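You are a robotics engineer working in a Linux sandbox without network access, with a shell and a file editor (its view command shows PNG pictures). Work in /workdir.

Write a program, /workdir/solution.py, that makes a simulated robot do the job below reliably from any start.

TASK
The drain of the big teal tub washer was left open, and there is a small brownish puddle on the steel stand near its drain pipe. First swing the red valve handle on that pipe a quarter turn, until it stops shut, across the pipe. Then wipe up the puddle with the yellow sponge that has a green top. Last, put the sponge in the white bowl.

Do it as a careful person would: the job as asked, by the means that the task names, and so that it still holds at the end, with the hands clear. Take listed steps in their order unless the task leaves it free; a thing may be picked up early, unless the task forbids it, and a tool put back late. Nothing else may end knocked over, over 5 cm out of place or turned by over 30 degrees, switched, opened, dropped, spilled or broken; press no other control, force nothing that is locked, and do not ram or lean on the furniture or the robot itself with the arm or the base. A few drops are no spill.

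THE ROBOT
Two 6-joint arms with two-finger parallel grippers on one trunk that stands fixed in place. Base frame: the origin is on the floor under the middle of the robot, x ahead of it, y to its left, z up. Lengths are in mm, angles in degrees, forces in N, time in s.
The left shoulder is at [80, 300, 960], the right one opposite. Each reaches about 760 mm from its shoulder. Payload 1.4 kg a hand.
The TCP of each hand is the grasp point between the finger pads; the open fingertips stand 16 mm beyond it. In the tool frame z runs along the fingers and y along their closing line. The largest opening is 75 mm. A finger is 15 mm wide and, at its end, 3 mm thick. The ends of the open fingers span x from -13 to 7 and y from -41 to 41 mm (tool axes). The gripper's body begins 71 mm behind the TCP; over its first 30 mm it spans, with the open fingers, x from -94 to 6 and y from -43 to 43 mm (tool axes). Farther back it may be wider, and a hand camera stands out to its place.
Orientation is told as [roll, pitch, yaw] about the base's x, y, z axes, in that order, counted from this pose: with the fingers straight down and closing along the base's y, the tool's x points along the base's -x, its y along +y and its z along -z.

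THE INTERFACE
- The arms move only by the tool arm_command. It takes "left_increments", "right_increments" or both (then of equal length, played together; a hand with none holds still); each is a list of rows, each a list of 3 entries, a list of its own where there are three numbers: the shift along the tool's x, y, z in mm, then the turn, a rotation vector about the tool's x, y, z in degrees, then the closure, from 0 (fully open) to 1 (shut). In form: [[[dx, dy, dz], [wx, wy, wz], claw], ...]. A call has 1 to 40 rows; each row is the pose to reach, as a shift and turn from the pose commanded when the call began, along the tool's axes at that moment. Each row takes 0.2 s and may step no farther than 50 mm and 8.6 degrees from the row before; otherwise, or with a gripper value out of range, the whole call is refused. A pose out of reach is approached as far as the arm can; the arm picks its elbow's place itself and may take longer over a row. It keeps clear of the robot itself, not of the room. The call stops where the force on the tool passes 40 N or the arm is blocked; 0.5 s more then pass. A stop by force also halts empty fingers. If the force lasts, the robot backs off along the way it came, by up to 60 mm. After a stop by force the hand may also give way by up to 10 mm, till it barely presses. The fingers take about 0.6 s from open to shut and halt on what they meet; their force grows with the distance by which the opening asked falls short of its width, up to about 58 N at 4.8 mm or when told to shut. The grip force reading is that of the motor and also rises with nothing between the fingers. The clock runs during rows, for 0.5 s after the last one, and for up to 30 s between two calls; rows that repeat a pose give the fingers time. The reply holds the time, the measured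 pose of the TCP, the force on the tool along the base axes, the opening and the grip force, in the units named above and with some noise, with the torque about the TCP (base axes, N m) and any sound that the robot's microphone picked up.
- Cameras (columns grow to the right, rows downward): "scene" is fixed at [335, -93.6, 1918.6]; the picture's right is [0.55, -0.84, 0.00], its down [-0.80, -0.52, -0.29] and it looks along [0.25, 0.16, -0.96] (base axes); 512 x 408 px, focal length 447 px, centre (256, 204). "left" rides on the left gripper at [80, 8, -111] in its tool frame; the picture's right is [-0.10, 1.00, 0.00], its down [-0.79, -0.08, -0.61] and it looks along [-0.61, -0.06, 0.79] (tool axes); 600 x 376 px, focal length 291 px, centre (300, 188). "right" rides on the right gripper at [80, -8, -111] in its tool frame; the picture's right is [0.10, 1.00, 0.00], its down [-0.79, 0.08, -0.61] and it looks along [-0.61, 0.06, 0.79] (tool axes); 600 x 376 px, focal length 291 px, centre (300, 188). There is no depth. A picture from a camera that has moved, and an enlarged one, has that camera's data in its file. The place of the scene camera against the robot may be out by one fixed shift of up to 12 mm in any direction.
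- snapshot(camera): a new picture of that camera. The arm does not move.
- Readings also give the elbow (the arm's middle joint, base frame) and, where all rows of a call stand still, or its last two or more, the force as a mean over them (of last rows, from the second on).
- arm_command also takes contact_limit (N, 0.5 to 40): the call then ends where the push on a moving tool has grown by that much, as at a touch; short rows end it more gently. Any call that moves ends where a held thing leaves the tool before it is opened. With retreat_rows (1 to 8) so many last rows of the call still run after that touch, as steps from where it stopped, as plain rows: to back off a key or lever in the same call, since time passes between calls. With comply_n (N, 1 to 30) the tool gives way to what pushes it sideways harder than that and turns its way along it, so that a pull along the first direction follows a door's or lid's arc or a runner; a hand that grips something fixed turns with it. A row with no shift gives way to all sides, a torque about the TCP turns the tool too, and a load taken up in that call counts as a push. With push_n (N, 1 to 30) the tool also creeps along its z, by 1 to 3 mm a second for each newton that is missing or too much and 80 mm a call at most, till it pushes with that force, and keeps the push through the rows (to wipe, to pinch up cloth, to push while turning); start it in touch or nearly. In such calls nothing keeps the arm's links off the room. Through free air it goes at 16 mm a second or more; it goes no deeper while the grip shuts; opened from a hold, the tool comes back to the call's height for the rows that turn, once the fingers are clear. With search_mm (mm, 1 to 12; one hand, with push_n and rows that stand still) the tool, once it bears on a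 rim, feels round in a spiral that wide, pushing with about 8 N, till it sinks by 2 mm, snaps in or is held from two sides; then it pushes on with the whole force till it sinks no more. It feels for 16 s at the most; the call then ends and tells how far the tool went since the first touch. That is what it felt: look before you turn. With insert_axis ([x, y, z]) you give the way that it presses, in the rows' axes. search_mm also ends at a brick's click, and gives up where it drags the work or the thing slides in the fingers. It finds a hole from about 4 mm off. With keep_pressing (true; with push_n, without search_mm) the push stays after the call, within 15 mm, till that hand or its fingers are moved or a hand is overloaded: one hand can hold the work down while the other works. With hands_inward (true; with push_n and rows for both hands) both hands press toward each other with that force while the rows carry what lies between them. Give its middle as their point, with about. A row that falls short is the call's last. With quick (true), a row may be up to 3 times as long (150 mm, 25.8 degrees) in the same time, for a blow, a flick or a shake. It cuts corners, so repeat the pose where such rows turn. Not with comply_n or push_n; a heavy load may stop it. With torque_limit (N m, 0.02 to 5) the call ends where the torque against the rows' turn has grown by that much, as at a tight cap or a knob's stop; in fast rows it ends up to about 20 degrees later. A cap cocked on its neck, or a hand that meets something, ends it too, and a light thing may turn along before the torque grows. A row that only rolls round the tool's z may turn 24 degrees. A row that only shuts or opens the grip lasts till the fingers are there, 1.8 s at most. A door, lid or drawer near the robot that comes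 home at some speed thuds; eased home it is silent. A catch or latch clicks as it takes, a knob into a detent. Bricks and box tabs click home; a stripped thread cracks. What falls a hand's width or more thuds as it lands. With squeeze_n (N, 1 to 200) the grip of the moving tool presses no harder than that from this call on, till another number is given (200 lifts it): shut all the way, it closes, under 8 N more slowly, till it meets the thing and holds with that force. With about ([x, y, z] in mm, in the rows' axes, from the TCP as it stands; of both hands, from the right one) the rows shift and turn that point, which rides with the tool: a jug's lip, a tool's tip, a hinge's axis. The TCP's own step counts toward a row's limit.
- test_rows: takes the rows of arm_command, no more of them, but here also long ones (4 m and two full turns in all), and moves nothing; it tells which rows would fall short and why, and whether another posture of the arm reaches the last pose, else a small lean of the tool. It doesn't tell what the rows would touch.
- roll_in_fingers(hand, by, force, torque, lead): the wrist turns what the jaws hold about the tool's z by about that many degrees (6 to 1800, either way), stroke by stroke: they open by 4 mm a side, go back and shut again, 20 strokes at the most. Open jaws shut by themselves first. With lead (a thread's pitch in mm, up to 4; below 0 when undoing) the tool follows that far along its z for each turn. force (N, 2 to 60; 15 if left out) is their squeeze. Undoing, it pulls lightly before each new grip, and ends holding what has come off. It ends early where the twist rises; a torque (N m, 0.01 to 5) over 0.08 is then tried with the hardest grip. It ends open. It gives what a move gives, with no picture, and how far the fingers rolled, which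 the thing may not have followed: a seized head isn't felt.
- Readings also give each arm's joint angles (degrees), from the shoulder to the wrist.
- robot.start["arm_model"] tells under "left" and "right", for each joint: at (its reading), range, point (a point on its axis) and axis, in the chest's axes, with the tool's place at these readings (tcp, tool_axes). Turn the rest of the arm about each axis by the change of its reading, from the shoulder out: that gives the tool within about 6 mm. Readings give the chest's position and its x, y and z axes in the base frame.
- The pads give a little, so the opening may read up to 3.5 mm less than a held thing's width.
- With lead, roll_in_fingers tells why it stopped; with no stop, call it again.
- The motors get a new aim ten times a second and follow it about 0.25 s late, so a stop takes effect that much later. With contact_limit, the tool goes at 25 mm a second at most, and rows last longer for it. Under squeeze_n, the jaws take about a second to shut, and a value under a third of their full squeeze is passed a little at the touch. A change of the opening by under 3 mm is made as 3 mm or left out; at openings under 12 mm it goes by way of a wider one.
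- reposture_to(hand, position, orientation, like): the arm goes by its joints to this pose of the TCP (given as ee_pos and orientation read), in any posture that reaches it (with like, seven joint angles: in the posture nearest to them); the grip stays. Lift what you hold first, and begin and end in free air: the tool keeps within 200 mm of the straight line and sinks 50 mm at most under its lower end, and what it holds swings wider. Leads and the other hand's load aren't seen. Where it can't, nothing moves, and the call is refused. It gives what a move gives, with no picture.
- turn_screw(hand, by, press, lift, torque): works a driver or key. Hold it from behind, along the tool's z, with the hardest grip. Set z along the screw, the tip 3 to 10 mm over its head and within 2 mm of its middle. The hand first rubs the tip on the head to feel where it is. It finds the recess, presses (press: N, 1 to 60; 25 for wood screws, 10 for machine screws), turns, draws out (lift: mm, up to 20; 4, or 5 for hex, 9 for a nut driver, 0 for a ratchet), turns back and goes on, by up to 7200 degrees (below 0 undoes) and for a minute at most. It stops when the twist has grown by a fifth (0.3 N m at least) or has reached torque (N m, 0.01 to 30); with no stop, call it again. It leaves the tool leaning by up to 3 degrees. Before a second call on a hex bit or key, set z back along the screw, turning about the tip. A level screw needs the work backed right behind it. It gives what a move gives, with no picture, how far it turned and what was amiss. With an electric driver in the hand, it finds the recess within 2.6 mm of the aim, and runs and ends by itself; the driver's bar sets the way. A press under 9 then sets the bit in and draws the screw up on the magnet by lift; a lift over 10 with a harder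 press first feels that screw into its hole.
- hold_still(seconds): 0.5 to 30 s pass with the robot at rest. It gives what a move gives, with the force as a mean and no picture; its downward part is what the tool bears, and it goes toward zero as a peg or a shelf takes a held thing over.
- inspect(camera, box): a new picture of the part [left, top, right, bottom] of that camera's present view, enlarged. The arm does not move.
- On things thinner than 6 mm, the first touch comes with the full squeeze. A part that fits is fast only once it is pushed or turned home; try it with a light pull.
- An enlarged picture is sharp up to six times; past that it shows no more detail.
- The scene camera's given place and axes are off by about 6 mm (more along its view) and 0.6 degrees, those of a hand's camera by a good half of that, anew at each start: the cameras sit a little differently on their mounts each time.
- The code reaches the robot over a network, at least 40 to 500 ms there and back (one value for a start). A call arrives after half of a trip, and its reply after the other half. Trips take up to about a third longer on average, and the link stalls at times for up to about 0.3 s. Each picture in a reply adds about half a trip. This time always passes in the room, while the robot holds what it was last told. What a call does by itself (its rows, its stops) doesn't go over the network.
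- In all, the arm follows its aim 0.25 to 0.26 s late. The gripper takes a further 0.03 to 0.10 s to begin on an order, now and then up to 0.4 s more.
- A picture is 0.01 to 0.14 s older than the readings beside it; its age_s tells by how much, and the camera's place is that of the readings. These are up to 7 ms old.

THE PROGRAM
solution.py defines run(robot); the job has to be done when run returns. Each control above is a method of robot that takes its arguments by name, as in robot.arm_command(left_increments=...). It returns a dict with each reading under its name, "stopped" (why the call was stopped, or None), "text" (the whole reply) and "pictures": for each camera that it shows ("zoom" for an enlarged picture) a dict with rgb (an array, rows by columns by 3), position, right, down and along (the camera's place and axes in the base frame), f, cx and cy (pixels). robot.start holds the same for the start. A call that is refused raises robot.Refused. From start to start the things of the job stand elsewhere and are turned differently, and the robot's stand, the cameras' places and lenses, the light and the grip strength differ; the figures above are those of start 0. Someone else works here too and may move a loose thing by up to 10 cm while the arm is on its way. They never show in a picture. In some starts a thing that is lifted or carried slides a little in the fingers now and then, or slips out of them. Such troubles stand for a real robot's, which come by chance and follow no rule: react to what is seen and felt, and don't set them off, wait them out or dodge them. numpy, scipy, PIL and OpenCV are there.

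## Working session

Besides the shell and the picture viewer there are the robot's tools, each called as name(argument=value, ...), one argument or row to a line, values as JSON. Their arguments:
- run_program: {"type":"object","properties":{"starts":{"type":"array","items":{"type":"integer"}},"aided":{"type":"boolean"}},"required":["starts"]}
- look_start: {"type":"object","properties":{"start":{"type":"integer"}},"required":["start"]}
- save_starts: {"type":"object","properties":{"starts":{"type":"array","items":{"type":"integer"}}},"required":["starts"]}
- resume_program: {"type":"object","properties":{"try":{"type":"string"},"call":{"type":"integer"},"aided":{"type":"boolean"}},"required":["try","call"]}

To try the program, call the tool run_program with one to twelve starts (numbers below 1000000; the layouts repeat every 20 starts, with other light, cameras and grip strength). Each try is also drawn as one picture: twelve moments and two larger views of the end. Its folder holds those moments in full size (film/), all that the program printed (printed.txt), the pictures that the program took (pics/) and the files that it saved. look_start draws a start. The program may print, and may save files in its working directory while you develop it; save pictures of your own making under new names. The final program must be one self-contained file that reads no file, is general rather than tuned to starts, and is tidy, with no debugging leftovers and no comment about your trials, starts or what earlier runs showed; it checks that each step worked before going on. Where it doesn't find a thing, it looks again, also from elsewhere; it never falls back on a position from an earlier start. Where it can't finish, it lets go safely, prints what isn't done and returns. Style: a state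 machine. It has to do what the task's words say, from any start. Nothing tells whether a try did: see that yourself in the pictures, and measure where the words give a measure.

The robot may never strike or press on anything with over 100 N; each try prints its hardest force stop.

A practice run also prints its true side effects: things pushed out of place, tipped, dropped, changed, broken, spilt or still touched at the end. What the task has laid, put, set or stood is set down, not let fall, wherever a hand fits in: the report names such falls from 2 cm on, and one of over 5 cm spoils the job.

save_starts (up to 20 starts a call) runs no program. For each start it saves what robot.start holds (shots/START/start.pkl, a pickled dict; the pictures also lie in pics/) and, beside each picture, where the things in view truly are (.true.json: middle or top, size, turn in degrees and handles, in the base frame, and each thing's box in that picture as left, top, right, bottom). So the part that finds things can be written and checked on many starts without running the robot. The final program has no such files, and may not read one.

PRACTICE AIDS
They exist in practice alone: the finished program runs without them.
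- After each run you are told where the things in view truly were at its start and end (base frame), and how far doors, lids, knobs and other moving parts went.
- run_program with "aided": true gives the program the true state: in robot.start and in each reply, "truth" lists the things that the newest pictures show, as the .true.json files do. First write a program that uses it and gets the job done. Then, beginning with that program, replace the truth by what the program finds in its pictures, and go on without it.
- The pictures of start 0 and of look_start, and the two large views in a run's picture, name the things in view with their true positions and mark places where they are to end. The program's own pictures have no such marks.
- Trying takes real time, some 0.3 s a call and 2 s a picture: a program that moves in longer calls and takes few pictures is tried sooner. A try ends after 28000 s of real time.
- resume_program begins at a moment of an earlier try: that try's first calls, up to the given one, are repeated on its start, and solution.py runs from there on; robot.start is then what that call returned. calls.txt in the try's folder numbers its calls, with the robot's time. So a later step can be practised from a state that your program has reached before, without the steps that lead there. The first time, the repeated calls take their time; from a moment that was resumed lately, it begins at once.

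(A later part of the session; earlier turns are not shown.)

```bash
cd /workdir && wc -l src/*.py && cat src/1_geom.py src/2_vision.py
```

```text
  203 src/1_geom.py
  290 src/2_vision.py
  192 src/3_find.py
  157 src/4_arm.py
  243 src/5_plan.py
  435 src/6_job.py
 1520 total
"""Shut the washer's drain valve, wipe up the puddle and put the sponge in the bowl.

A state machine (Job) works through the steps. It keeps one estimate (Belief) of where the things
are and of how far the cameras and joints are off, refines it with every picture, and plans each
move against a model of the arm and of the furniture round the valve. Units: mm, degrees, N.
"""
import collections
import enum

import cv2
import numpy as np
from scipy.spatial.transform import Rotation

UP = np.array([0.0, 0.0, 1.0])


class Trouble(Exception):
    """A step cannot be carried on."""


# ---------------------------------------------------------------- geometry

def turn(axis, degrees):
    """Rotation matrices about the x, y or z axis (0, 1, 2)."""
    angle = np.radians(np.asarray(degrees, float))
    i, j = (axis + 1) % 3, (axis + 2) % 3
    matrix = np.zeros(angle.shape + (3, 3))
    matrix[..., axis, axis] = 1
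    matrix[..., i, i] = matrix[..., j, j] = np.cos(angle)
    matrix[..., j, i] = np.sin(angle)
    matrix[..., i, j] = -np.sin(angle)
    return matrix


def from_rotvec(degrees):
    return Rotation.from_rotvec(degrees, degrees=True).as_matrix()


def to_rotvec(matrix):
    return Rotation.from_matrix(matrix).as_rotvec(degrees=True)


def attitude(heading, tilt, roll=0.0):
    """Tool axes with the fingers tilted from straight down toward the heading, then rolled."""
    return turn(2, heading) @ turn(1, 180 - np.asarray(tilt, float)) @ turn(2, roll)


def way(heading):
    """Level unit vectors with these headings."""
    return turn(2, heading)[..., 0]


def bearing(vector):
    return np.degrees(np.arctan2(vector[..., 1], vector[..., 0]))


def wrap(degrees, period=360):
    return (degrees + period / 2) % period - period / 2


def length(vectors):
    return np.linalg.norm(vectors, axis=-1)


def grid(*values):
    """All combinations of the values, as one flat array for each."""
    return [axis.ravel() for axis in np.meshgrid(*[np.asarray(v, float) for v in values], indexing="ij")]


OUTWARD = way(np.concatenate([quarter + np.linspace(0, 90, 4) for quarter in (0, 90, 180, 270)]))


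def slab(x0, x1, half_width, z0, z1, radius):
    """Lower and upper corner points, facing OUTWARD, of a slab whose upright edges are rounded."""
    centres = np.repeat([[x1 - radius, half_width - radius, 0], [x0 + radius, half_width - radius, 0],
                         [x0 + radius, radius - half_width, 0], [x1 - radius, radius - half_width, 0]], 4, 0)
    ring = centres + radius * OUTWARD
    return np.vstack([ring + z0 * UP, ring + z1 * UP])


def polyline(corners, spacing):
    """Evenly spaced points along a line through the corners."""
    corners = np.asarray(corners, float)
    run = np.r_[0, np.cumsum(length(np.diff(corners[:, :3], axis=0)))]
    marks = np.linspace(0, run[-1], int(np.ceil(run[-1] / spacing)) + 1)
    return np.stack([np.interp(marks, run, column) for column in corners.T], -1)


# ---------------------------------------------------------------- the arms

SIDES = {"left": 1, "right": -1}
JOINT_RANGE = np.array([[-145, 145], [-85, 115], [14, 172], [-86, 86], [-86, 86], [-114, 114]], float)
SHOULDER_OFFSET, UPPER_ARM, FOREARM, FOREARM_OFFSET, WRIST_LINK = 20.0, 264.0, 245.0, 60.0, 74.0
WRIST_TO_TCP = np.array([44.0, 0.0, 166.5])
TUCKED = np.array([-30.0, 125.0, 40.0, 0.0, 0.0])
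LOOKOUT = np.array([0.0, 85.0, 75.0, 0.0, 0.0])
SWIVEL, SHOULDER = np.eye(6)[:2]
WIDEST = 75.0
# A finger's end as its own camera sees it; y counts outward from the pad.
FINGER_OUTLINE = np.array([[7, 13, -20], [7, 5, -8], [7, 3.3, 0], [7, 2, 10], [7, 0, 11], [-10, 0, 11],
                           [-19.5, 0, 0], [-32, 0, -20]])


def arm_root(side):
    return np.array([60.0, 300.0 * SIDES[side], 960.0])


def radius_of(points, side):
    """Level distance from an arm's root."""
    return length((points - arm_root(side))[..., :2])


def chain(side, q):
    """Elbow, wrist, TCP and tool axes for joint angles q."""
    q = np.asarray(q, float)
    axes = turn(2, q[..., 0])
    shoulder = arm_root(side) + axes[..., 0] * SHOULDER_OFFSET
    axes = axes @ turn(1, q[..., 1])
    elbow = shoulder + axes[..., 2] * UPPER_ARM
    axes = axes @ turn(1, q[..., 2])
    wrist = elbow + axes @ [-FOREARM_OFFSET, 0, FOREARM]
    axes = axes @ turn(1, q[..., 3])
    hand = wrist + axes[..., 2] * WRIST_LINK
    axes = axes @ turn(0, q[..., 4]) @ turn(2, q[..., 5])
    return elbow, wrist, hand + axes @ WRIST_TO_TCP, axes


def forward(side, q):
    return chain(side, q)[2:]


def inverse(side, tcp, axes):
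    """Joint angles for tool poses, and the reach to spare (below 0: the pose cannot be taken)."""
    hand = tcp - axes @ WRIST_TO_TCP - arm_root(side)
    swing = bearing(hand)
    local = turn(2, -swing) @ axes
    pitch = np.arctan2(local[..., 0, 2], local[..., 2, 2]) % (2 * np.pi)
    out = length(hand[..., :2]) - SHOULDER_OFFSET - WRIST_LINK * np.sin(pitch)
    up = hand[..., 2] - WRIST_LINK * np.cos(pitch)
    span, forearm = np.hypot(out, up), np.hypot(FOREARM, FOREARM_OFFSET)
    bend = np.arccos(np.clip((span ** 2 - UPPER_ARM ** 2 - forearm ** 2) / (2 * UPPER_ARM * forearm), -1, 1))
    shoulder = np.arctan2(out, up) - np.arctan2(forearm * np.sin(bend), UPPER_ARM + forearm * np.cos(bend))
    elbow = bend + np.arctan2(FOREARM_OFFSET, FOREARM)
    angles = [shoulder, elbow, pitch - shoulder - elbow, -np.arcsin(np.clip(local[..., 1, 2], -1, 1)),
              np.arctan2(local[..., 1, 0], local[..., 1, 1])]
    q = np.stack([swing] + [np.degrees(angle) for angle in angles], -1)
    to_limit = np.minimum(q - JOINT_RANGE[:, 0], JOINT_RANGE[:, 1] - q).min(-1)
    return q, np.minimum(UPPER_ARM + forearm - span, 3 * to_limit)


def shifted(side, q, shift):
    """Joint angles that hold the tool so much to one side or, at the limit of reach, just that much higher."""
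    tcp, axes = forward(side, q)
    moved, spare = inverse(side, tcp + shift, axes)
    return moved if spare > 4 else q - SHOULDER * np.degrees(shift[2] / radius_of(tcp, side))


def finger_edges(opening, sign):
    """The straight outer, straight inner and slanted edges of one finger in the tool frame."""
    outer = np.array([[7, 2.5, 16], [7, 5, 0], [7, 12, -15], [7, 25, -35], [7, 26, -55]], float)
    inner = np.array([[7, 0, 16], [7, 0, -55]], float)
    slanted = np.array([[-5, 0, 16], [-21, 0, 0], [-43, 0, -24], [-65, 0, -40], [-92, 0, -46]], float)
    return [(edge + [0, opening / 2, 0]) * [1, sign, 1] for edge in (outer, inner, slanted)]


def hand_spheres(opening):
    """Spheres (x, y, z, radius) that cover the hand, in the tool frame."""
    points = []
    for sign in (1, -1):
        outer, _, slanted = finger_edges(opening, sign)
        back = [[7, sign * (opening / 2 + 26), -45], [-92, sign * (opening / 2 + 26), -50]]
        points += [polyline(outer, 9), polyline(slanted, 14), polyline(back, 25)]
    points += [polyline([[7, -43, z], [7, 43, z], [-92, 43, z], [-92, -43, z], [7, -43, z]], 18) for z in (-52, -76)]
    points = np.vstack(points)
    bulk = [[-44, 0, -95, 30], [-44, 0, -125, 30], [-80, 0, -90, 20], [-44, 0, -165, 48], [84, 0, -117, 17]]
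    return np.vstack([np.c_[points, np.zeros(len(points))], bulk, polyline([[-10, 0, -118, 7], [70, 0, -118, 7]], 14)])


def arm_spheres(side, q, opening, extra=None):
    """Centres (base frame) and radii of spheres that cover the hand, its load and the forearm."""
    elbow, wrist, tcp, axes = chain(side, q)
    spheres = hand_spheres(opening) if extra is None else np.vstack([hand_spheres(opening), extra])
    hand = tcp[..., None, :] + spheres[:, :3] @ np.swapaxes(axes, -1, -2)
    forearm = wrist[..., None, :] + (elbow - wrist)[..., None, :] * np.linspace(0, 1, 6)[:, None]
    return np.concatenate([hand, forearm], -2), np.r_[spheres[:, 3], np.full(6, 45.0)]


# ---------------------------------------------------------------- shapes of the things

# Heights count from the stand's top.
SPONGE = np.array([94.0, 64.0, 32.0])
HANDLE_HEIGHT, HANDLE_TAIL, HANDLE_REACH, HANDLE_HALF = 62.0, 7.5, 44.5, 5.7
SHUT = -90.0
PIPE_HEIGHT, PIPE_RADIUS, PIPE_LENGTH = 32.0, 10.0, 185.0
BOWL_RIM, BOWL_FLOOR, BOWL_HEIGHT = 70.0, 37.0, 56.0
RIM = BOWL_RIM * way(np.arange(0, 360, 5.0))
SHAPES = {
    "red": slab(-HANDLE_TAIL, HANDLE_REACH, HANDLE_HALF, HANDLE_HEIGHT - 5.4, HANDLE_HEIGHT + 5.4, 3),
    "green": slab(-47, 47, 32, 26, 30.5, 8.5),
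    "yellow": slab(-47, 47, 32, 0.5, 26, 8.5),
}


# ---------------------------------------------------------------- pictures

NORMALS = way(np.arange(0, 360, 15))[:, :2]


class Camera:
    """A pinhole camera. The columns of axes are the picture's right, its down and the view."""

    def __init__(self, position, axes, focal, centre):
        self.position, self.axes, self.focal, self.centre = position, axes, focal, centre

    def depth(self, points):
        return (points - self.position) @ self.axes[:, 2]

    def project(self, points):
        local = (points - self.position) @ self.axes
        return self.centre + self.focal * local[..., :2] / np.maximum(local[..., 2:], 5.0)

    def at_height(self, pixels, z):
        """Where the rays through these pixels meet a level plane; far away if they do not."""
        flat = (np.asarray(pixels, float) - self.centre) / self.focal
        rays = flat @ self.axes[:, :2].T + self.axes[:, 2]
        return self.position + rays * ((z - self.position[2]) / np.minimum(rays[..., 2:], -1e-3))


class View:
    """One colour-balanced picture, with the camera data that came with it."""

    def __init__(self, picture, source, gain=None):
        self.source = source
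        self.camera = Camera(np.array(picture["position"], float),
                             np.array([picture[k] for k in ("right", "down", "along")], float).T,
                             picture["f"], np.array([picture["cx"], picture["cy"]]) - 0.5)
        rgb = cv2.GaussianBlur(picture["rgb"].astype(np.float32), (0, 0), 0.6)
        if gain is None:
            # The gripper at the foot of a hand's picture is grey, as is most of the scene.
            cast = np.log((rgb if source == "scene" else rgb[-30:, 200:420]) + 3).reshape(-1, 3)
            gain = np.exp(np.median(cast - cast.mean(1, keepdims=True), 0)).astype(np.float32)
        self.gain, self.rgb = gain, rgb / gain
        self.hidden = np.zeros(rgb.shape[:2], np.uint8)
        self.hidden[[0, -1]] = self.hidden[:, [0, -1]] = 1
        self.q = self.opening = None

    def hide(self, pixels, margin):
        """Mark the convex hull of these pixels as covered by the robot."""
        hull = cv2.convexHull(np.clip(pixels, -5000, 5000).astype(np.int32))
        cv2.fillConvexPoly(self.hidden, hull, 1)
        cv2.polylines(self.hidden, [hull], True, 1, int(2 * margin) + 1)

    def sample(self, image, pixels, outside=0):
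        pixels = np.asarray(pixels, np.float32)
        rows = pixels.reshape(-1, pixels.shape[-2], 2)
        values = cv2.remap(image, rows, None, cv2.INTER_LINEAR, borderValue=(outside,) * 3)
        return values.reshape(pixels.shape[:-1] + image.shape[2:])

    def sees(self, pixels):
        return self.sample(self.hidden.astype(np.float32), pixels, 1) < 0.01

    def colour(self, name):
        """Which pixels surely have this colour, and how strongly each pixel has it."""
        r, g, b = cv2.split(self.rgb)
        warm, pale = np.log((r + 4) / (g + 4)), np.log((g + 4) / (b + 4))
        if name == "red":
            return (warm > 0.4) & (pale < 0.45 * warm) & (r > 45), r - g - np.maximum(g - b, 0)
        if name == "green":
            return (warm < -0.22) & (pale > 0.14) & (pale > -0.42 * warm) & (g > 25), g - r
        if name == "yellow":
            return (abs(warm - 0.08) < 0.2) & (pale > 0.4) & (g > 35), np.minimum(r, g) - b
        return (warm > 0.45 * pale) & (warm < 1.7 * pale) & (pale > 0.11) & (r > 25), r - b

    def patches(self, name, smallest):
        """Outlines (in pixels) of the patches of one colour, traced where it has half its strength."""
        sure, strength = self.colour(name)
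        count, labels, stats, _ = cv2.connectedComponentsWithStats(sure.astype(np.uint8))
        outlines, fine = [], 4
        for i in range(1, count):
            left, top, width, height, area = stats[i]
            if area < smallest:
                continue
            corner = np.maximum([left - 4, top - 4], 0)
            window = np.s_[corner[1]:top + height + 4, corner[0]:left + width + 4]
            core = labels[window] == i
            near = cv2.dilate(core.astype(np.uint8), np.ones((5, 5), np.uint8))
            level = np.median(strength[window][core]) / 2
            inside = cv2.resize(strength[window] * near, None, fx=fine, fy=fine) > level
            contours, _ = cv2.findContours(inside.astype(np.uint8), cv2.RETR_EXTERNAL, cv2.CHAIN_APPROX_NONE)
            if contours:
                outline = max(contours, key=cv2.contourArea)[:, 0]
                outlines.append((outline + 0.5) / fine - 0.5 + corner)
        return outlines

    def edge_evidence(self, lines, blur=0.8, strong=0.03):
        """How well lines of pixels (..., n, 2) lie on edges, 0 to 1 for each point, and which points show."""
        grey = cv2.GaussianBlur(np.log(self.rgb.mean(2) + 10), (0, 0), blur)
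        slope = self.sample(np.dstack(np.gradient(grey)[::-1]), lines)
        along = np.gradient(lines, axis=-2)
        along /= length(along)[..., None] + 1e-9
        across = abs(slope[..., 0] * along[..., 1] - slope[..., 1] * along[..., 0])
        lengthwise = abs((slope * along).sum(-1))
        return np.maximum(across - lengthwise, 0) / (across + strong), self.sees(lines)


def area_of(outline):
    return cv2.contourArea(np.float32(outline[:, :2]))


def extents(pixels):
    """How far a set of pixels reaches along each of NORMALS."""
    return (pixels @ NORMALS.T).max(0)


class Belief:
    """The places of the things together with the errors of cameras and joints (iterated Kalman filter)."""

    PRIORS = {
        "scene": ([0] * 6, [7, 7, 9, 0.5, 0.5, 0.5]),
        "left": ([0, 0.5, 0, 0, 0, 0], [0.7, 0.6, 0.8, 1, 0.8, 4]),
        "right": ([0, 0.5, 0, 0, 0, 0], [0.7, 0.6, 0.8, 1, 0.8, 4]),
        "left mount": ([0] * 6, [3.5, 3, 3.5, 0.35, 0.35, 0.35]),
        "right mount": ([0] * 6, [3.5, 3, 3.5, 0.35, 0.35, 0.35]),
        "top": ([862], [7]),
        "valve": ([0, 0, 0], [50, 50, 20]),
        "sponge": ([0, 0, 0], [50, 50, 20]),
        "puddle": ([0, 0], [50, 50]),
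        "bowl": ([0, 0], [50, 50]),
    }
    # The larger part of the joints' errors turns the hand but hardly shifts it: it comes in these patterns.
    JOINT_PATTERNS = np.array([[0, 2.35, -3.85, 5, 0, 0], [1.2, 0, 0, 0, 2.2, 0]])
    JOINT_PLAY = np.array([0.12, 0.12, 0.15, 0.22, 0.22, 0.35])

    def __init__(self):
        ends = np.cumsum([len(mean) for mean, _ in self.PRIORS.values()])
        self.part = {name: slice(end - len(self.PRIORS[name][0]), end) for name, end in zip(self.PRIORS, ends)}
        self.x, self.cov = np.zeros(ends[-1]), np.zeros((ends[-1], ends[-1]))
        for name in self.PRIORS:
            self.restart(name)
        self.shapes = dict(SHAPES)
        self.sponge_colours = ["green", "yellow"]

    def __getitem__(self, name):
        return self.x[self.part[name]]

    @property
    def top(self):
        return self["top"][0]

    def place(self, name, height=0.0):
        return np.r_[self[name][:2], self.top + height]

    def loosen(self, name, spread):
        part = self.part[name]
        self.cov[part, part] += np.diag(np.square(spread))

    def restart(self, name, rough=None):
        """Forget what was known of one part and begin again, from a rough value if there is one."""
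        part, (mean, spread) = self.part[name], self.PRIORS[name]
        self.cov[part], self.cov[:, part] = 0, 0
        self.x[part] = mean if rough is None else rough
        self.loosen(name, spread)
        if name in SIDES:
            self.cov[part, part] += self.JOINT_PATTERNS.T @ self.JOINT_PATTERNS

    def restart_sponge(self, value, face):
        """Begin again with the sponge, which lies with the face of this colour up."""
        self.restart("sponge", value)
        self.sponge_colours = ["green", "yellow"] if face == "green" else ["yellow"]
        self.shapes["yellow"] = SHAPES["yellow"] + (0 if face == "green" else 5 * UP)

    def camera(self, view, x=None, in_tool_frame=False):
        """The camera of a view, with the estimated errors taken out."""
        x = self.x if x is None else x
        given = view.camera
        if view.source == "scene":
            error = x[self.part["scene"]]
            return Camera(given.position + error[:3], from_rotvec(error[3:]) @ given.axes, given.focal, given.centre)
        error = x[self.part[view.source + " mount"]]
        tcp, axes = forward(view.source, view.q)
        position = (given.position - tcp) @ axes + error[:3]
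        facing = from_rotvec(error[3:]) @ axes.T @ given.axes
        if not in_tool_frame:
            tcp, axes = forward(view.source, view.q + x[self.part[view.source]])
            position, facing = tcp + axes @ position, axes @ facing
        return Camera(position, facing, given.focal, given.centre)

    def corners(self, colour, x=None):
        """Corner points, in the base frame, of the part that has this colour."""
        x = self.x if x is None else x
        state = x[self.part[{"red": "valve", "brown": "puddle"}.get(colour, "sponge")]]
        yaw = state[2] if len(state) > 2 else 0.0
        return self.shapes[colour] @ turn(2, yaw).T + np.r_[state[:2], x[self.part["top"]]]

    def expected(self, view, colour, x=None):
        return self.camera(view, x).project(self.corners(colour, x))

    def plain_sides(self, view, colour):
        """Along which of NORMALS a layer of the sponge ends in a face that is neither hidden nor seen at a glance."""
        camera, corners, pixels = self.camera(view), self.corners(colour), self.expected(view, colour)
        sight = camera.position - corners
        sight /= length(sight)[:, None]
        facing = (sight * np.tile(OUTWARD @ turn(2, -self["sponge"][2]), (2, 1))).sum(1) > 0.25
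        if colour == self.sponge_colours[0]:
            facing |= sight[:, 2] > 0.4
        if not facing.any():
            return np.zeros(len(NORMALS), bool)
        return extents(pixels) - extents(pixels[facing]) < 1.5 * camera.focal / camera.depth(corners).mean()

    def match(self, view, colour, outline):
        """Misfit between a seen outline and the part's shape, as a function of the state."""
        reach = outline @ NORMALS.T
        seen = reach.max(0)
        near_robot = cv2.dilate(view.hidden, np.ones((5, 5), np.uint8)).astype(np.float32)
        cut_off = view.sample(near_robot, outline, 1) > 0
        usable = ~((reach > seen - 0.5) & cut_off[:, None]).any(0)
        if colour in self.sponge_colours:
            usable &= self.plain_sides(view, colour)
        noise, bloat = (1.5, 0.5) if view.source != "scene" else (1.0, 0.7)
        common = 1 - 1 / np.sqrt(1 + usable.sum() * (bloat / noise) ** 2)

        def misfit(x):
            off = (extents(self.expected(view, colour, x)) - seen)[usable]
            return (off - common * off.mean()) / noise
        return misfit if usable.sum() >= 4 else None

    def absorb(self, misfits, tolerance=1.5):
        """Take measurements in, unless they do not fit; tells whether they did."""
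        def residual(x):
            return np.concatenate([misfit(x) for misfit in misfits])
        x, prior = self.x.copy(), np.linalg.inv(self.cov)
        for _ in range(10):
            now = residual(x)
            slope = np.array([residual(x + step) - now for step in 0.02 * np.eye(len(x))]).T / 0.02
            weight = 1 / np.sqrt(1 + now ** 2)
            information = prior + slope.T @ (weight[:, None] * slope)
            step = np.linalg.solve(information, prior @ (self.x - x) - slope.T @ (weight * now))
            x += step
            if abs(step).max() < 0.05:
                break
        surprise = (x - self.x) @ prior @ (x - self.x)
        self.last = (np.abs(residual(x)).mean(), surprise)  # DEV
        if np.abs(residual(x)).mean() > tolerance or surprise > 45:
            return False
        self.x, self.cov = x, np.linalg.inv(information)
        return True

    def nearest_patch(self, view, colour):
        """The outline nearest to the part's expected one, of those that the doubt in the estimate allows."""
        if self.camera(view).depth(self.corners(colour)).min() < 30:
            return None
        expected = self.expected(view, colour)
        doubts = [(self.expected(view, colour, self.x + step) - expected).mean(0) for step in np.linalg.cholesky(self.cov).T]
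        within = 30 + 3 * np.linalg.norm(doubts)
        size = area_of(cv2.convexHull(np.float32(expected))[:, 0])
        outlines = view.patches(colour, max(12, size * (0.04 if colour == "yellow" else 0.12)))
        gaps = [length(outline.mean(0) - expected.mean(0)) for outline in outlines]
        found = [(gap, i) for i, gap in enumerate(gaps)
                 if gap < within + 0.6 * np.sqrt(size) and area_of(outlines[i]) < 2.2 * size]
        return outlines[min(found)[1]] if found else None

    def observe(self, view, *colours):
        """Refine the estimate with one thing in a view; tells whether it is there as expected."""
        outlines = {colour: self.nearest_patch(view, colour) for colour in colours}
        misfits = [self.match(view, colour, outline) for colour, outline in outlines.items() if outline is not None]
        misfits = [misfit for misfit in misfits if misfit]
        return (len(misfits) > 1 and self.absorb(misfits)) or any(self.absorb([misfit]) for misfit in misfits)

    def observe_bowl(self, view, centre):
        """Take in the middle of the bowl's rim as it was found in a view."""
        pixel = self.camera(view).project(centre)
        noise = 1.5 * view.camera.focal / view.camera.depth(centre)

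        def misfit(x):
            middle = np.r_[x[self.part["bowl"]], x[self.part["top"]] + BOWL_HEIGHT]
            return (self.camera(view, x).project(middle) - pixel) / noise
        self.restart("bowl", centre[:2])
        return self.absorb([misfit])

    def fit_fingers(self, views):
        """Find how a hand's camera sits from where the open fingers show in its pictures."""
        view, misfits = views[0], []
        shifts = np.stack(grid(np.arange(-14, 14.1, 0.5), np.arange(-14, 14.1, 0.5)), -1)
        for sign in (1, -1):
            edge = (polyline(FINGER_OUTLINE, 1.5) + [0, view.opening / 2, 0]) * [1, sign, 1]
            pixels = self.camera(view, in_tool_frame=True).project(edge)
            score = sum(other.edge_evidence(pixels + shifts[:, None], 0.5, 0.25)[0].mean(1) for other in views)
            middle = edge[edge[:, 2] > -5].mean(0)
            seen = self.camera(view, in_tool_frame=True).project(middle) + shifts[score.argmax()]
            misfits.append(lambda x, middle=middle, seen=seen: self.camera(view, x, True).project(middle) - seen)
        return self.absorb(misfits)
```

```bash
cd /workdir && cat src/3_find.py
```

```text
# ---------------------------------------------------------------- finding the things

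def within_reach(points):
    return np.min([radius_of(points, side) for side in SIDES], 0) < 860


def footprint(outline):
    """Middle, length, width and heading of the smallest rectangle round points on a level plane."""
    middle, (a, b), angle = cv2.minAreaRect(np.float32(outline[:, :2]))
    return np.array(middle), max(a, b), min(a, b), angle if a >= b else angle + 90


def spot_valve(belief, view):
    """Pivot, handle heading and pipe heading of a red bar that sits on a pipe, or None."""
    camera, best, best_score = belief.camera(view), None, 0.2
    swings = np.arange(0, 360, 1.0)
    run = np.linspace(-150, -25, 40)
    for outline in view.patches("red", 20):
        flat = camera.at_height(outline, belief.top + HANDLE_HEIGHT)
        middle, long, wide, heading = footprint(flat)
        if not (40 < long < 80 and wide < 30 and within_reach(flat.mean(0))):
            continue
        for handle in (heading, heading + 180):
            pivot = middle - way(handle)[:2] * (HANDLE_REACH - HANDLE_TAIL) / 2
            pipes = swings[abs(wrap(swings - handle - 45)) < 65]
            score = np.zeros(len(pipes))
            for sign in (1, -1):
                flank = np.c_[run, 0 * run + sign * PIPE_RADIUS, 0 * run]
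                lines = flank @ np.swapaxes(turn(2, pipes), 1, 2) + np.r_[pivot, belief.top + PIPE_HEIGHT]
                evidence, shown = view.edge_evidence(camera.project(lines))
                score += (evidence * shown).mean(1) / 2
            # Beyond the valve the pipe ends in the washer's dark plinth.
            pipe = pipes[score.argmax()]
            probes = np.array([[[x, y, z] for y in range(-90, 31, 10)] for x, z in ((75, 60), (-60, 0))], float)
            pixels = camera.project(probes @ turn(2, pipe).T + np.r_[pivot, belief.top])
            plinth, steel = np.median(view.sample(view.rgb.mean(2), pixels), 1)
            if score.max() > best_score and plinth < 0.85 * steel:
                best, best_score = (pivot, handle, pipe), score.max()
    return best


def spot_sponge(belief, room, view, face, height=SPONGE[2] - 2):
    """Middle and heading of the sponge's upper face, which has this colour, or None."""
    camera, found = belief.camera(view), []
    for outline in view.patches(face, 60):
        flat = camera.at_height(outline, belief.top + height)
        middle, long, wide, heading = footprint(flat)
        off = abs(long - SPONGE[0]) + abs(wide - SPONGE[1])
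        if off < 45 and room.on_stand(flat.mean(0)) and area_of(flat) > 0.6 * long * wide:
            found.append((off, *middle, heading))
    return np.array(min(found)[1:]) if found else None


def spot_spills(belief, room, view, smallest):
    """Outlines (base frame) of the brownish patches on the stand near the pipe, the largest first."""
    camera, found = belief.camera(view), []
    for outline in view.patches("brown", 6):
        flat = camera.at_height(outline, belief.top)
        x, y, _ = room.local(flat.mean(0))
        if room.on_stand(flat.mean(0)) and 25 < abs(y) and np.hypot(x, y) < 330 and smallest < area_of(flat) < 15000:
            found.append(flat)
    return sorted(found, key=area_of, reverse=True)


def rim_scores(belief, view, middle, half, step):
    """Places on a square grid, and how well a circle like the bowl's rim shows round each."""
    camera = belief.camera(view)
    x, y = grid(*[np.arange(-half, half + 0.1, step)] * 2)
    centres = np.c_[middle[0] + x, middle[1] + y, 0 * x + belief.top + BOWL_HEIGHT]
    blur = max(0.8, 0.45 * max(step, 3) * camera.focal / length(centres.mean(0) - camera.position))
    scores = []
    for part in np.array_split(centres, 1 + len(centres) // 8000):
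        evidence, shown = view.edge_evidence(camera.project(part[:, None] + RIM), blur)
        scores.append((evidence * shown).sum(1) / np.maximum(shown.sum(1), 0.5 * len(RIM)))
    return centres, np.concatenate(scores)


def bowl_candidates(belief, room, view, count=3):
    """The places on the stand that look most like the bowl."""
    centres, scores = rim_scores(belief, view, room.world([100, 250, 0]), 520, 4.0)
    scores *= room.on_stand(centres, 25) & within_reach(centres)
    for _ in range(count):
        best = centres[scores.argmax()]
        yield best
        scores *= length(centres - best) > 60


def spot_bowl(belief, view, around):
    """Middle of the rim of a white bowl close to a place, or None."""
    for half, step in ((30, 3.0), (4, 0.5)):
        centres, scores = rim_scores(belief, view, around, half, step)
        around = centres[scores.argmax()]
    pixels = belief.camera(view).project(around + 0.85 * RIM - 8 * UP)
    shown = view.sees(pixels)
    if shown.mean() < 0.3:
        return None
    wall = np.percentile(view.sample(view.rgb, pixels)[shown], 75, axis=0)
    is_white = np.ptp(wall) < 0.25 * wall.max() and wall.mean() > 0.6 * np.median(view.rgb[view.hidden == 0])
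    spot_bowl.last = (round(float(scores.max()), 2), wall, np.median(view.rgb[view.hidden == 0]), round(shown.mean(), 2))  # DEV
    return around if scores.max() > 0.36 and is_white else None


# ---------------------------------------------------------------- what the arms must keep clear of

def box_distance(points, low, high):
    off = np.abs(points - (np.add(low, high) / 2)) - np.subtract(high, low) / 2
    return length(np.maximum(off, 0)) + np.minimum(off.max(-1), 0)


def drum_distance(points, centre, radius, height):
    side, above = length(points[..., :2] - centre[:2]) - radius, points[..., 2] - height
    return np.hypot(np.maximum(side, 0), np.maximum(above, 0)) + np.minimum(np.maximum(side, above), 0)


def rod_distance(points, start, end, radius):
    line = np.subtract(end, start, dtype=float)
    share = np.clip((points - start) @ line / (line @ line), 0, 1)
    return length(points - start - share[..., None] * line) - radius


class Room:
    """The work place in its own frame: origin on the stand under the valve, x along the pipe to the tub."""

    FRONT, BACK = -160.0, 410.0
    STAND = ([FRONT, -700, -40], [BACK, 1300, 0])
    PLINTH = ([52, -292, 0], [BACK, 50, 62])
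    # Keep-out zones: the washer's plinth, the cabinet and its handle, the tablets, the pump, the beakers.
    ZONES = [PLINTH, ([168, 322, 0], [BACK, 528, 290]), ([128, 345, 90], [170, 378, 225]),
             ([150, 213, 0], [BACK, 247, 15]), ([150, 590, 0], [BACK, 1000, 340]), ([-106, 644, 0], [-34, 846, 100])]
    TUB = (np.array([217.0, -120.0]), 155.0, 320.0)

    def __init__(self, belief, heading):
        self.belief, self.heading = belief, heading
        self.bowl_stands = self.sponge_lies = False

    @property
    def handle_angle(self):
        """0 with the valve handle along the pipe, SHUT with it across."""
        return wrap(self.belief["valve"][2] - self.heading)

    def local(self, points):
        return (points - self.belief.place("valve")) @ turn(2, self.heading)

    def world(self, points):
        return np.asarray(points, float) @ turn(2, self.heading).T + self.belief.place("valve")

    def on_stand(self, points, margin=0.0):
        """Whether these places lie over the free part of the stand's top."""
        flat = self.local(points) * [1, 1, 0]
        free = (flat[..., 0] > self.FRONT + margin) & (flat[..., 0] < self.BACK - margin)
        for low, high in self.ZONES[:2]:
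            free &= box_distance(flat + UP, low, high) > margin
        return free

    def distances(self, points, skip=()):
        """Distance from each point to the nearest obstacle; skip may name stand, handle, sponge and the bowl's inside."""
        local = self.local(points)
        found = [box_distance(local, *zone) for zone in self.ZONES] + [drum_distance(local, *self.TUB)]
        bend = [-PIPE_LENGTH, 0, PIPE_HEIGHT]
        found += [rod_distance(local, bend, end, PIPE_RADIUS) for end in ([50, 0, PIPE_HEIGHT], [-PIPE_LENGTH, 0, -200])]
        found.append(rod_distance(local, [0, 0, PIPE_HEIGHT], [0, 0, HANDLE_HEIGHT - 12], 10))
        if "stand" not in skip:
            found.append(box_distance(local, *self.STAND))
        if "handle" not in skip:
            tip = HANDLE_REACH * way(self.handle_angle)
            found.append(rod_distance(local, HANDLE_HEIGHT * UP, tip + HANDLE_HEIGHT * UP, 7))
        if self.bowl_stands:
            found.append(bowl_distance(points - self.belief.place("bowl"), hollow="inside" in skip))
        if self.sponge_lies and "sponge" not in skip:
            found.append(sponge_distance(points, self.belief.place("sponge"), self.belief["sponge"][2]))
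        return np.min(found, 0)

    def gaps(self, side, q, opening, load=None, skip=()):
        """Clearance of each sphere of the arm."""
        centres, radii = arm_spheres(side, q, opening, load)
        return self.distances(centres, skip) - radii


def sponge_distance(points, foot, heading):
    half = SPONGE / 2
    return box_distance((points - foot) @ turn(2, heading), [-half[0], -half[1], 0], [half[0], half[1], SPONGE[2]])


def bowl_distance(points, hollow):
    """Distance to a bowl that stands at the origin."""
    if not hollow:
        return drum_distance(points, np.zeros(2), np.interp(points[..., 2], [0, BOWL_HEIGHT], [50, BOWL_RIM + 1]), BOWL_HEIGHT)
    section = np.stack([length(points[..., :2]), 0 * points[..., 0], points[..., 2]], -1)
    wall = [[0, 0, 3], [BOWL_FLOOR, 0, 4], [56, 0, 24], [BOWL_RIM - 1, 0, BOWL_HEIGHT - 2]]
    return np.min([rod_distance(section, a, b, 2.5) for a, b in zip(wall, wall[1:])], 0)
```

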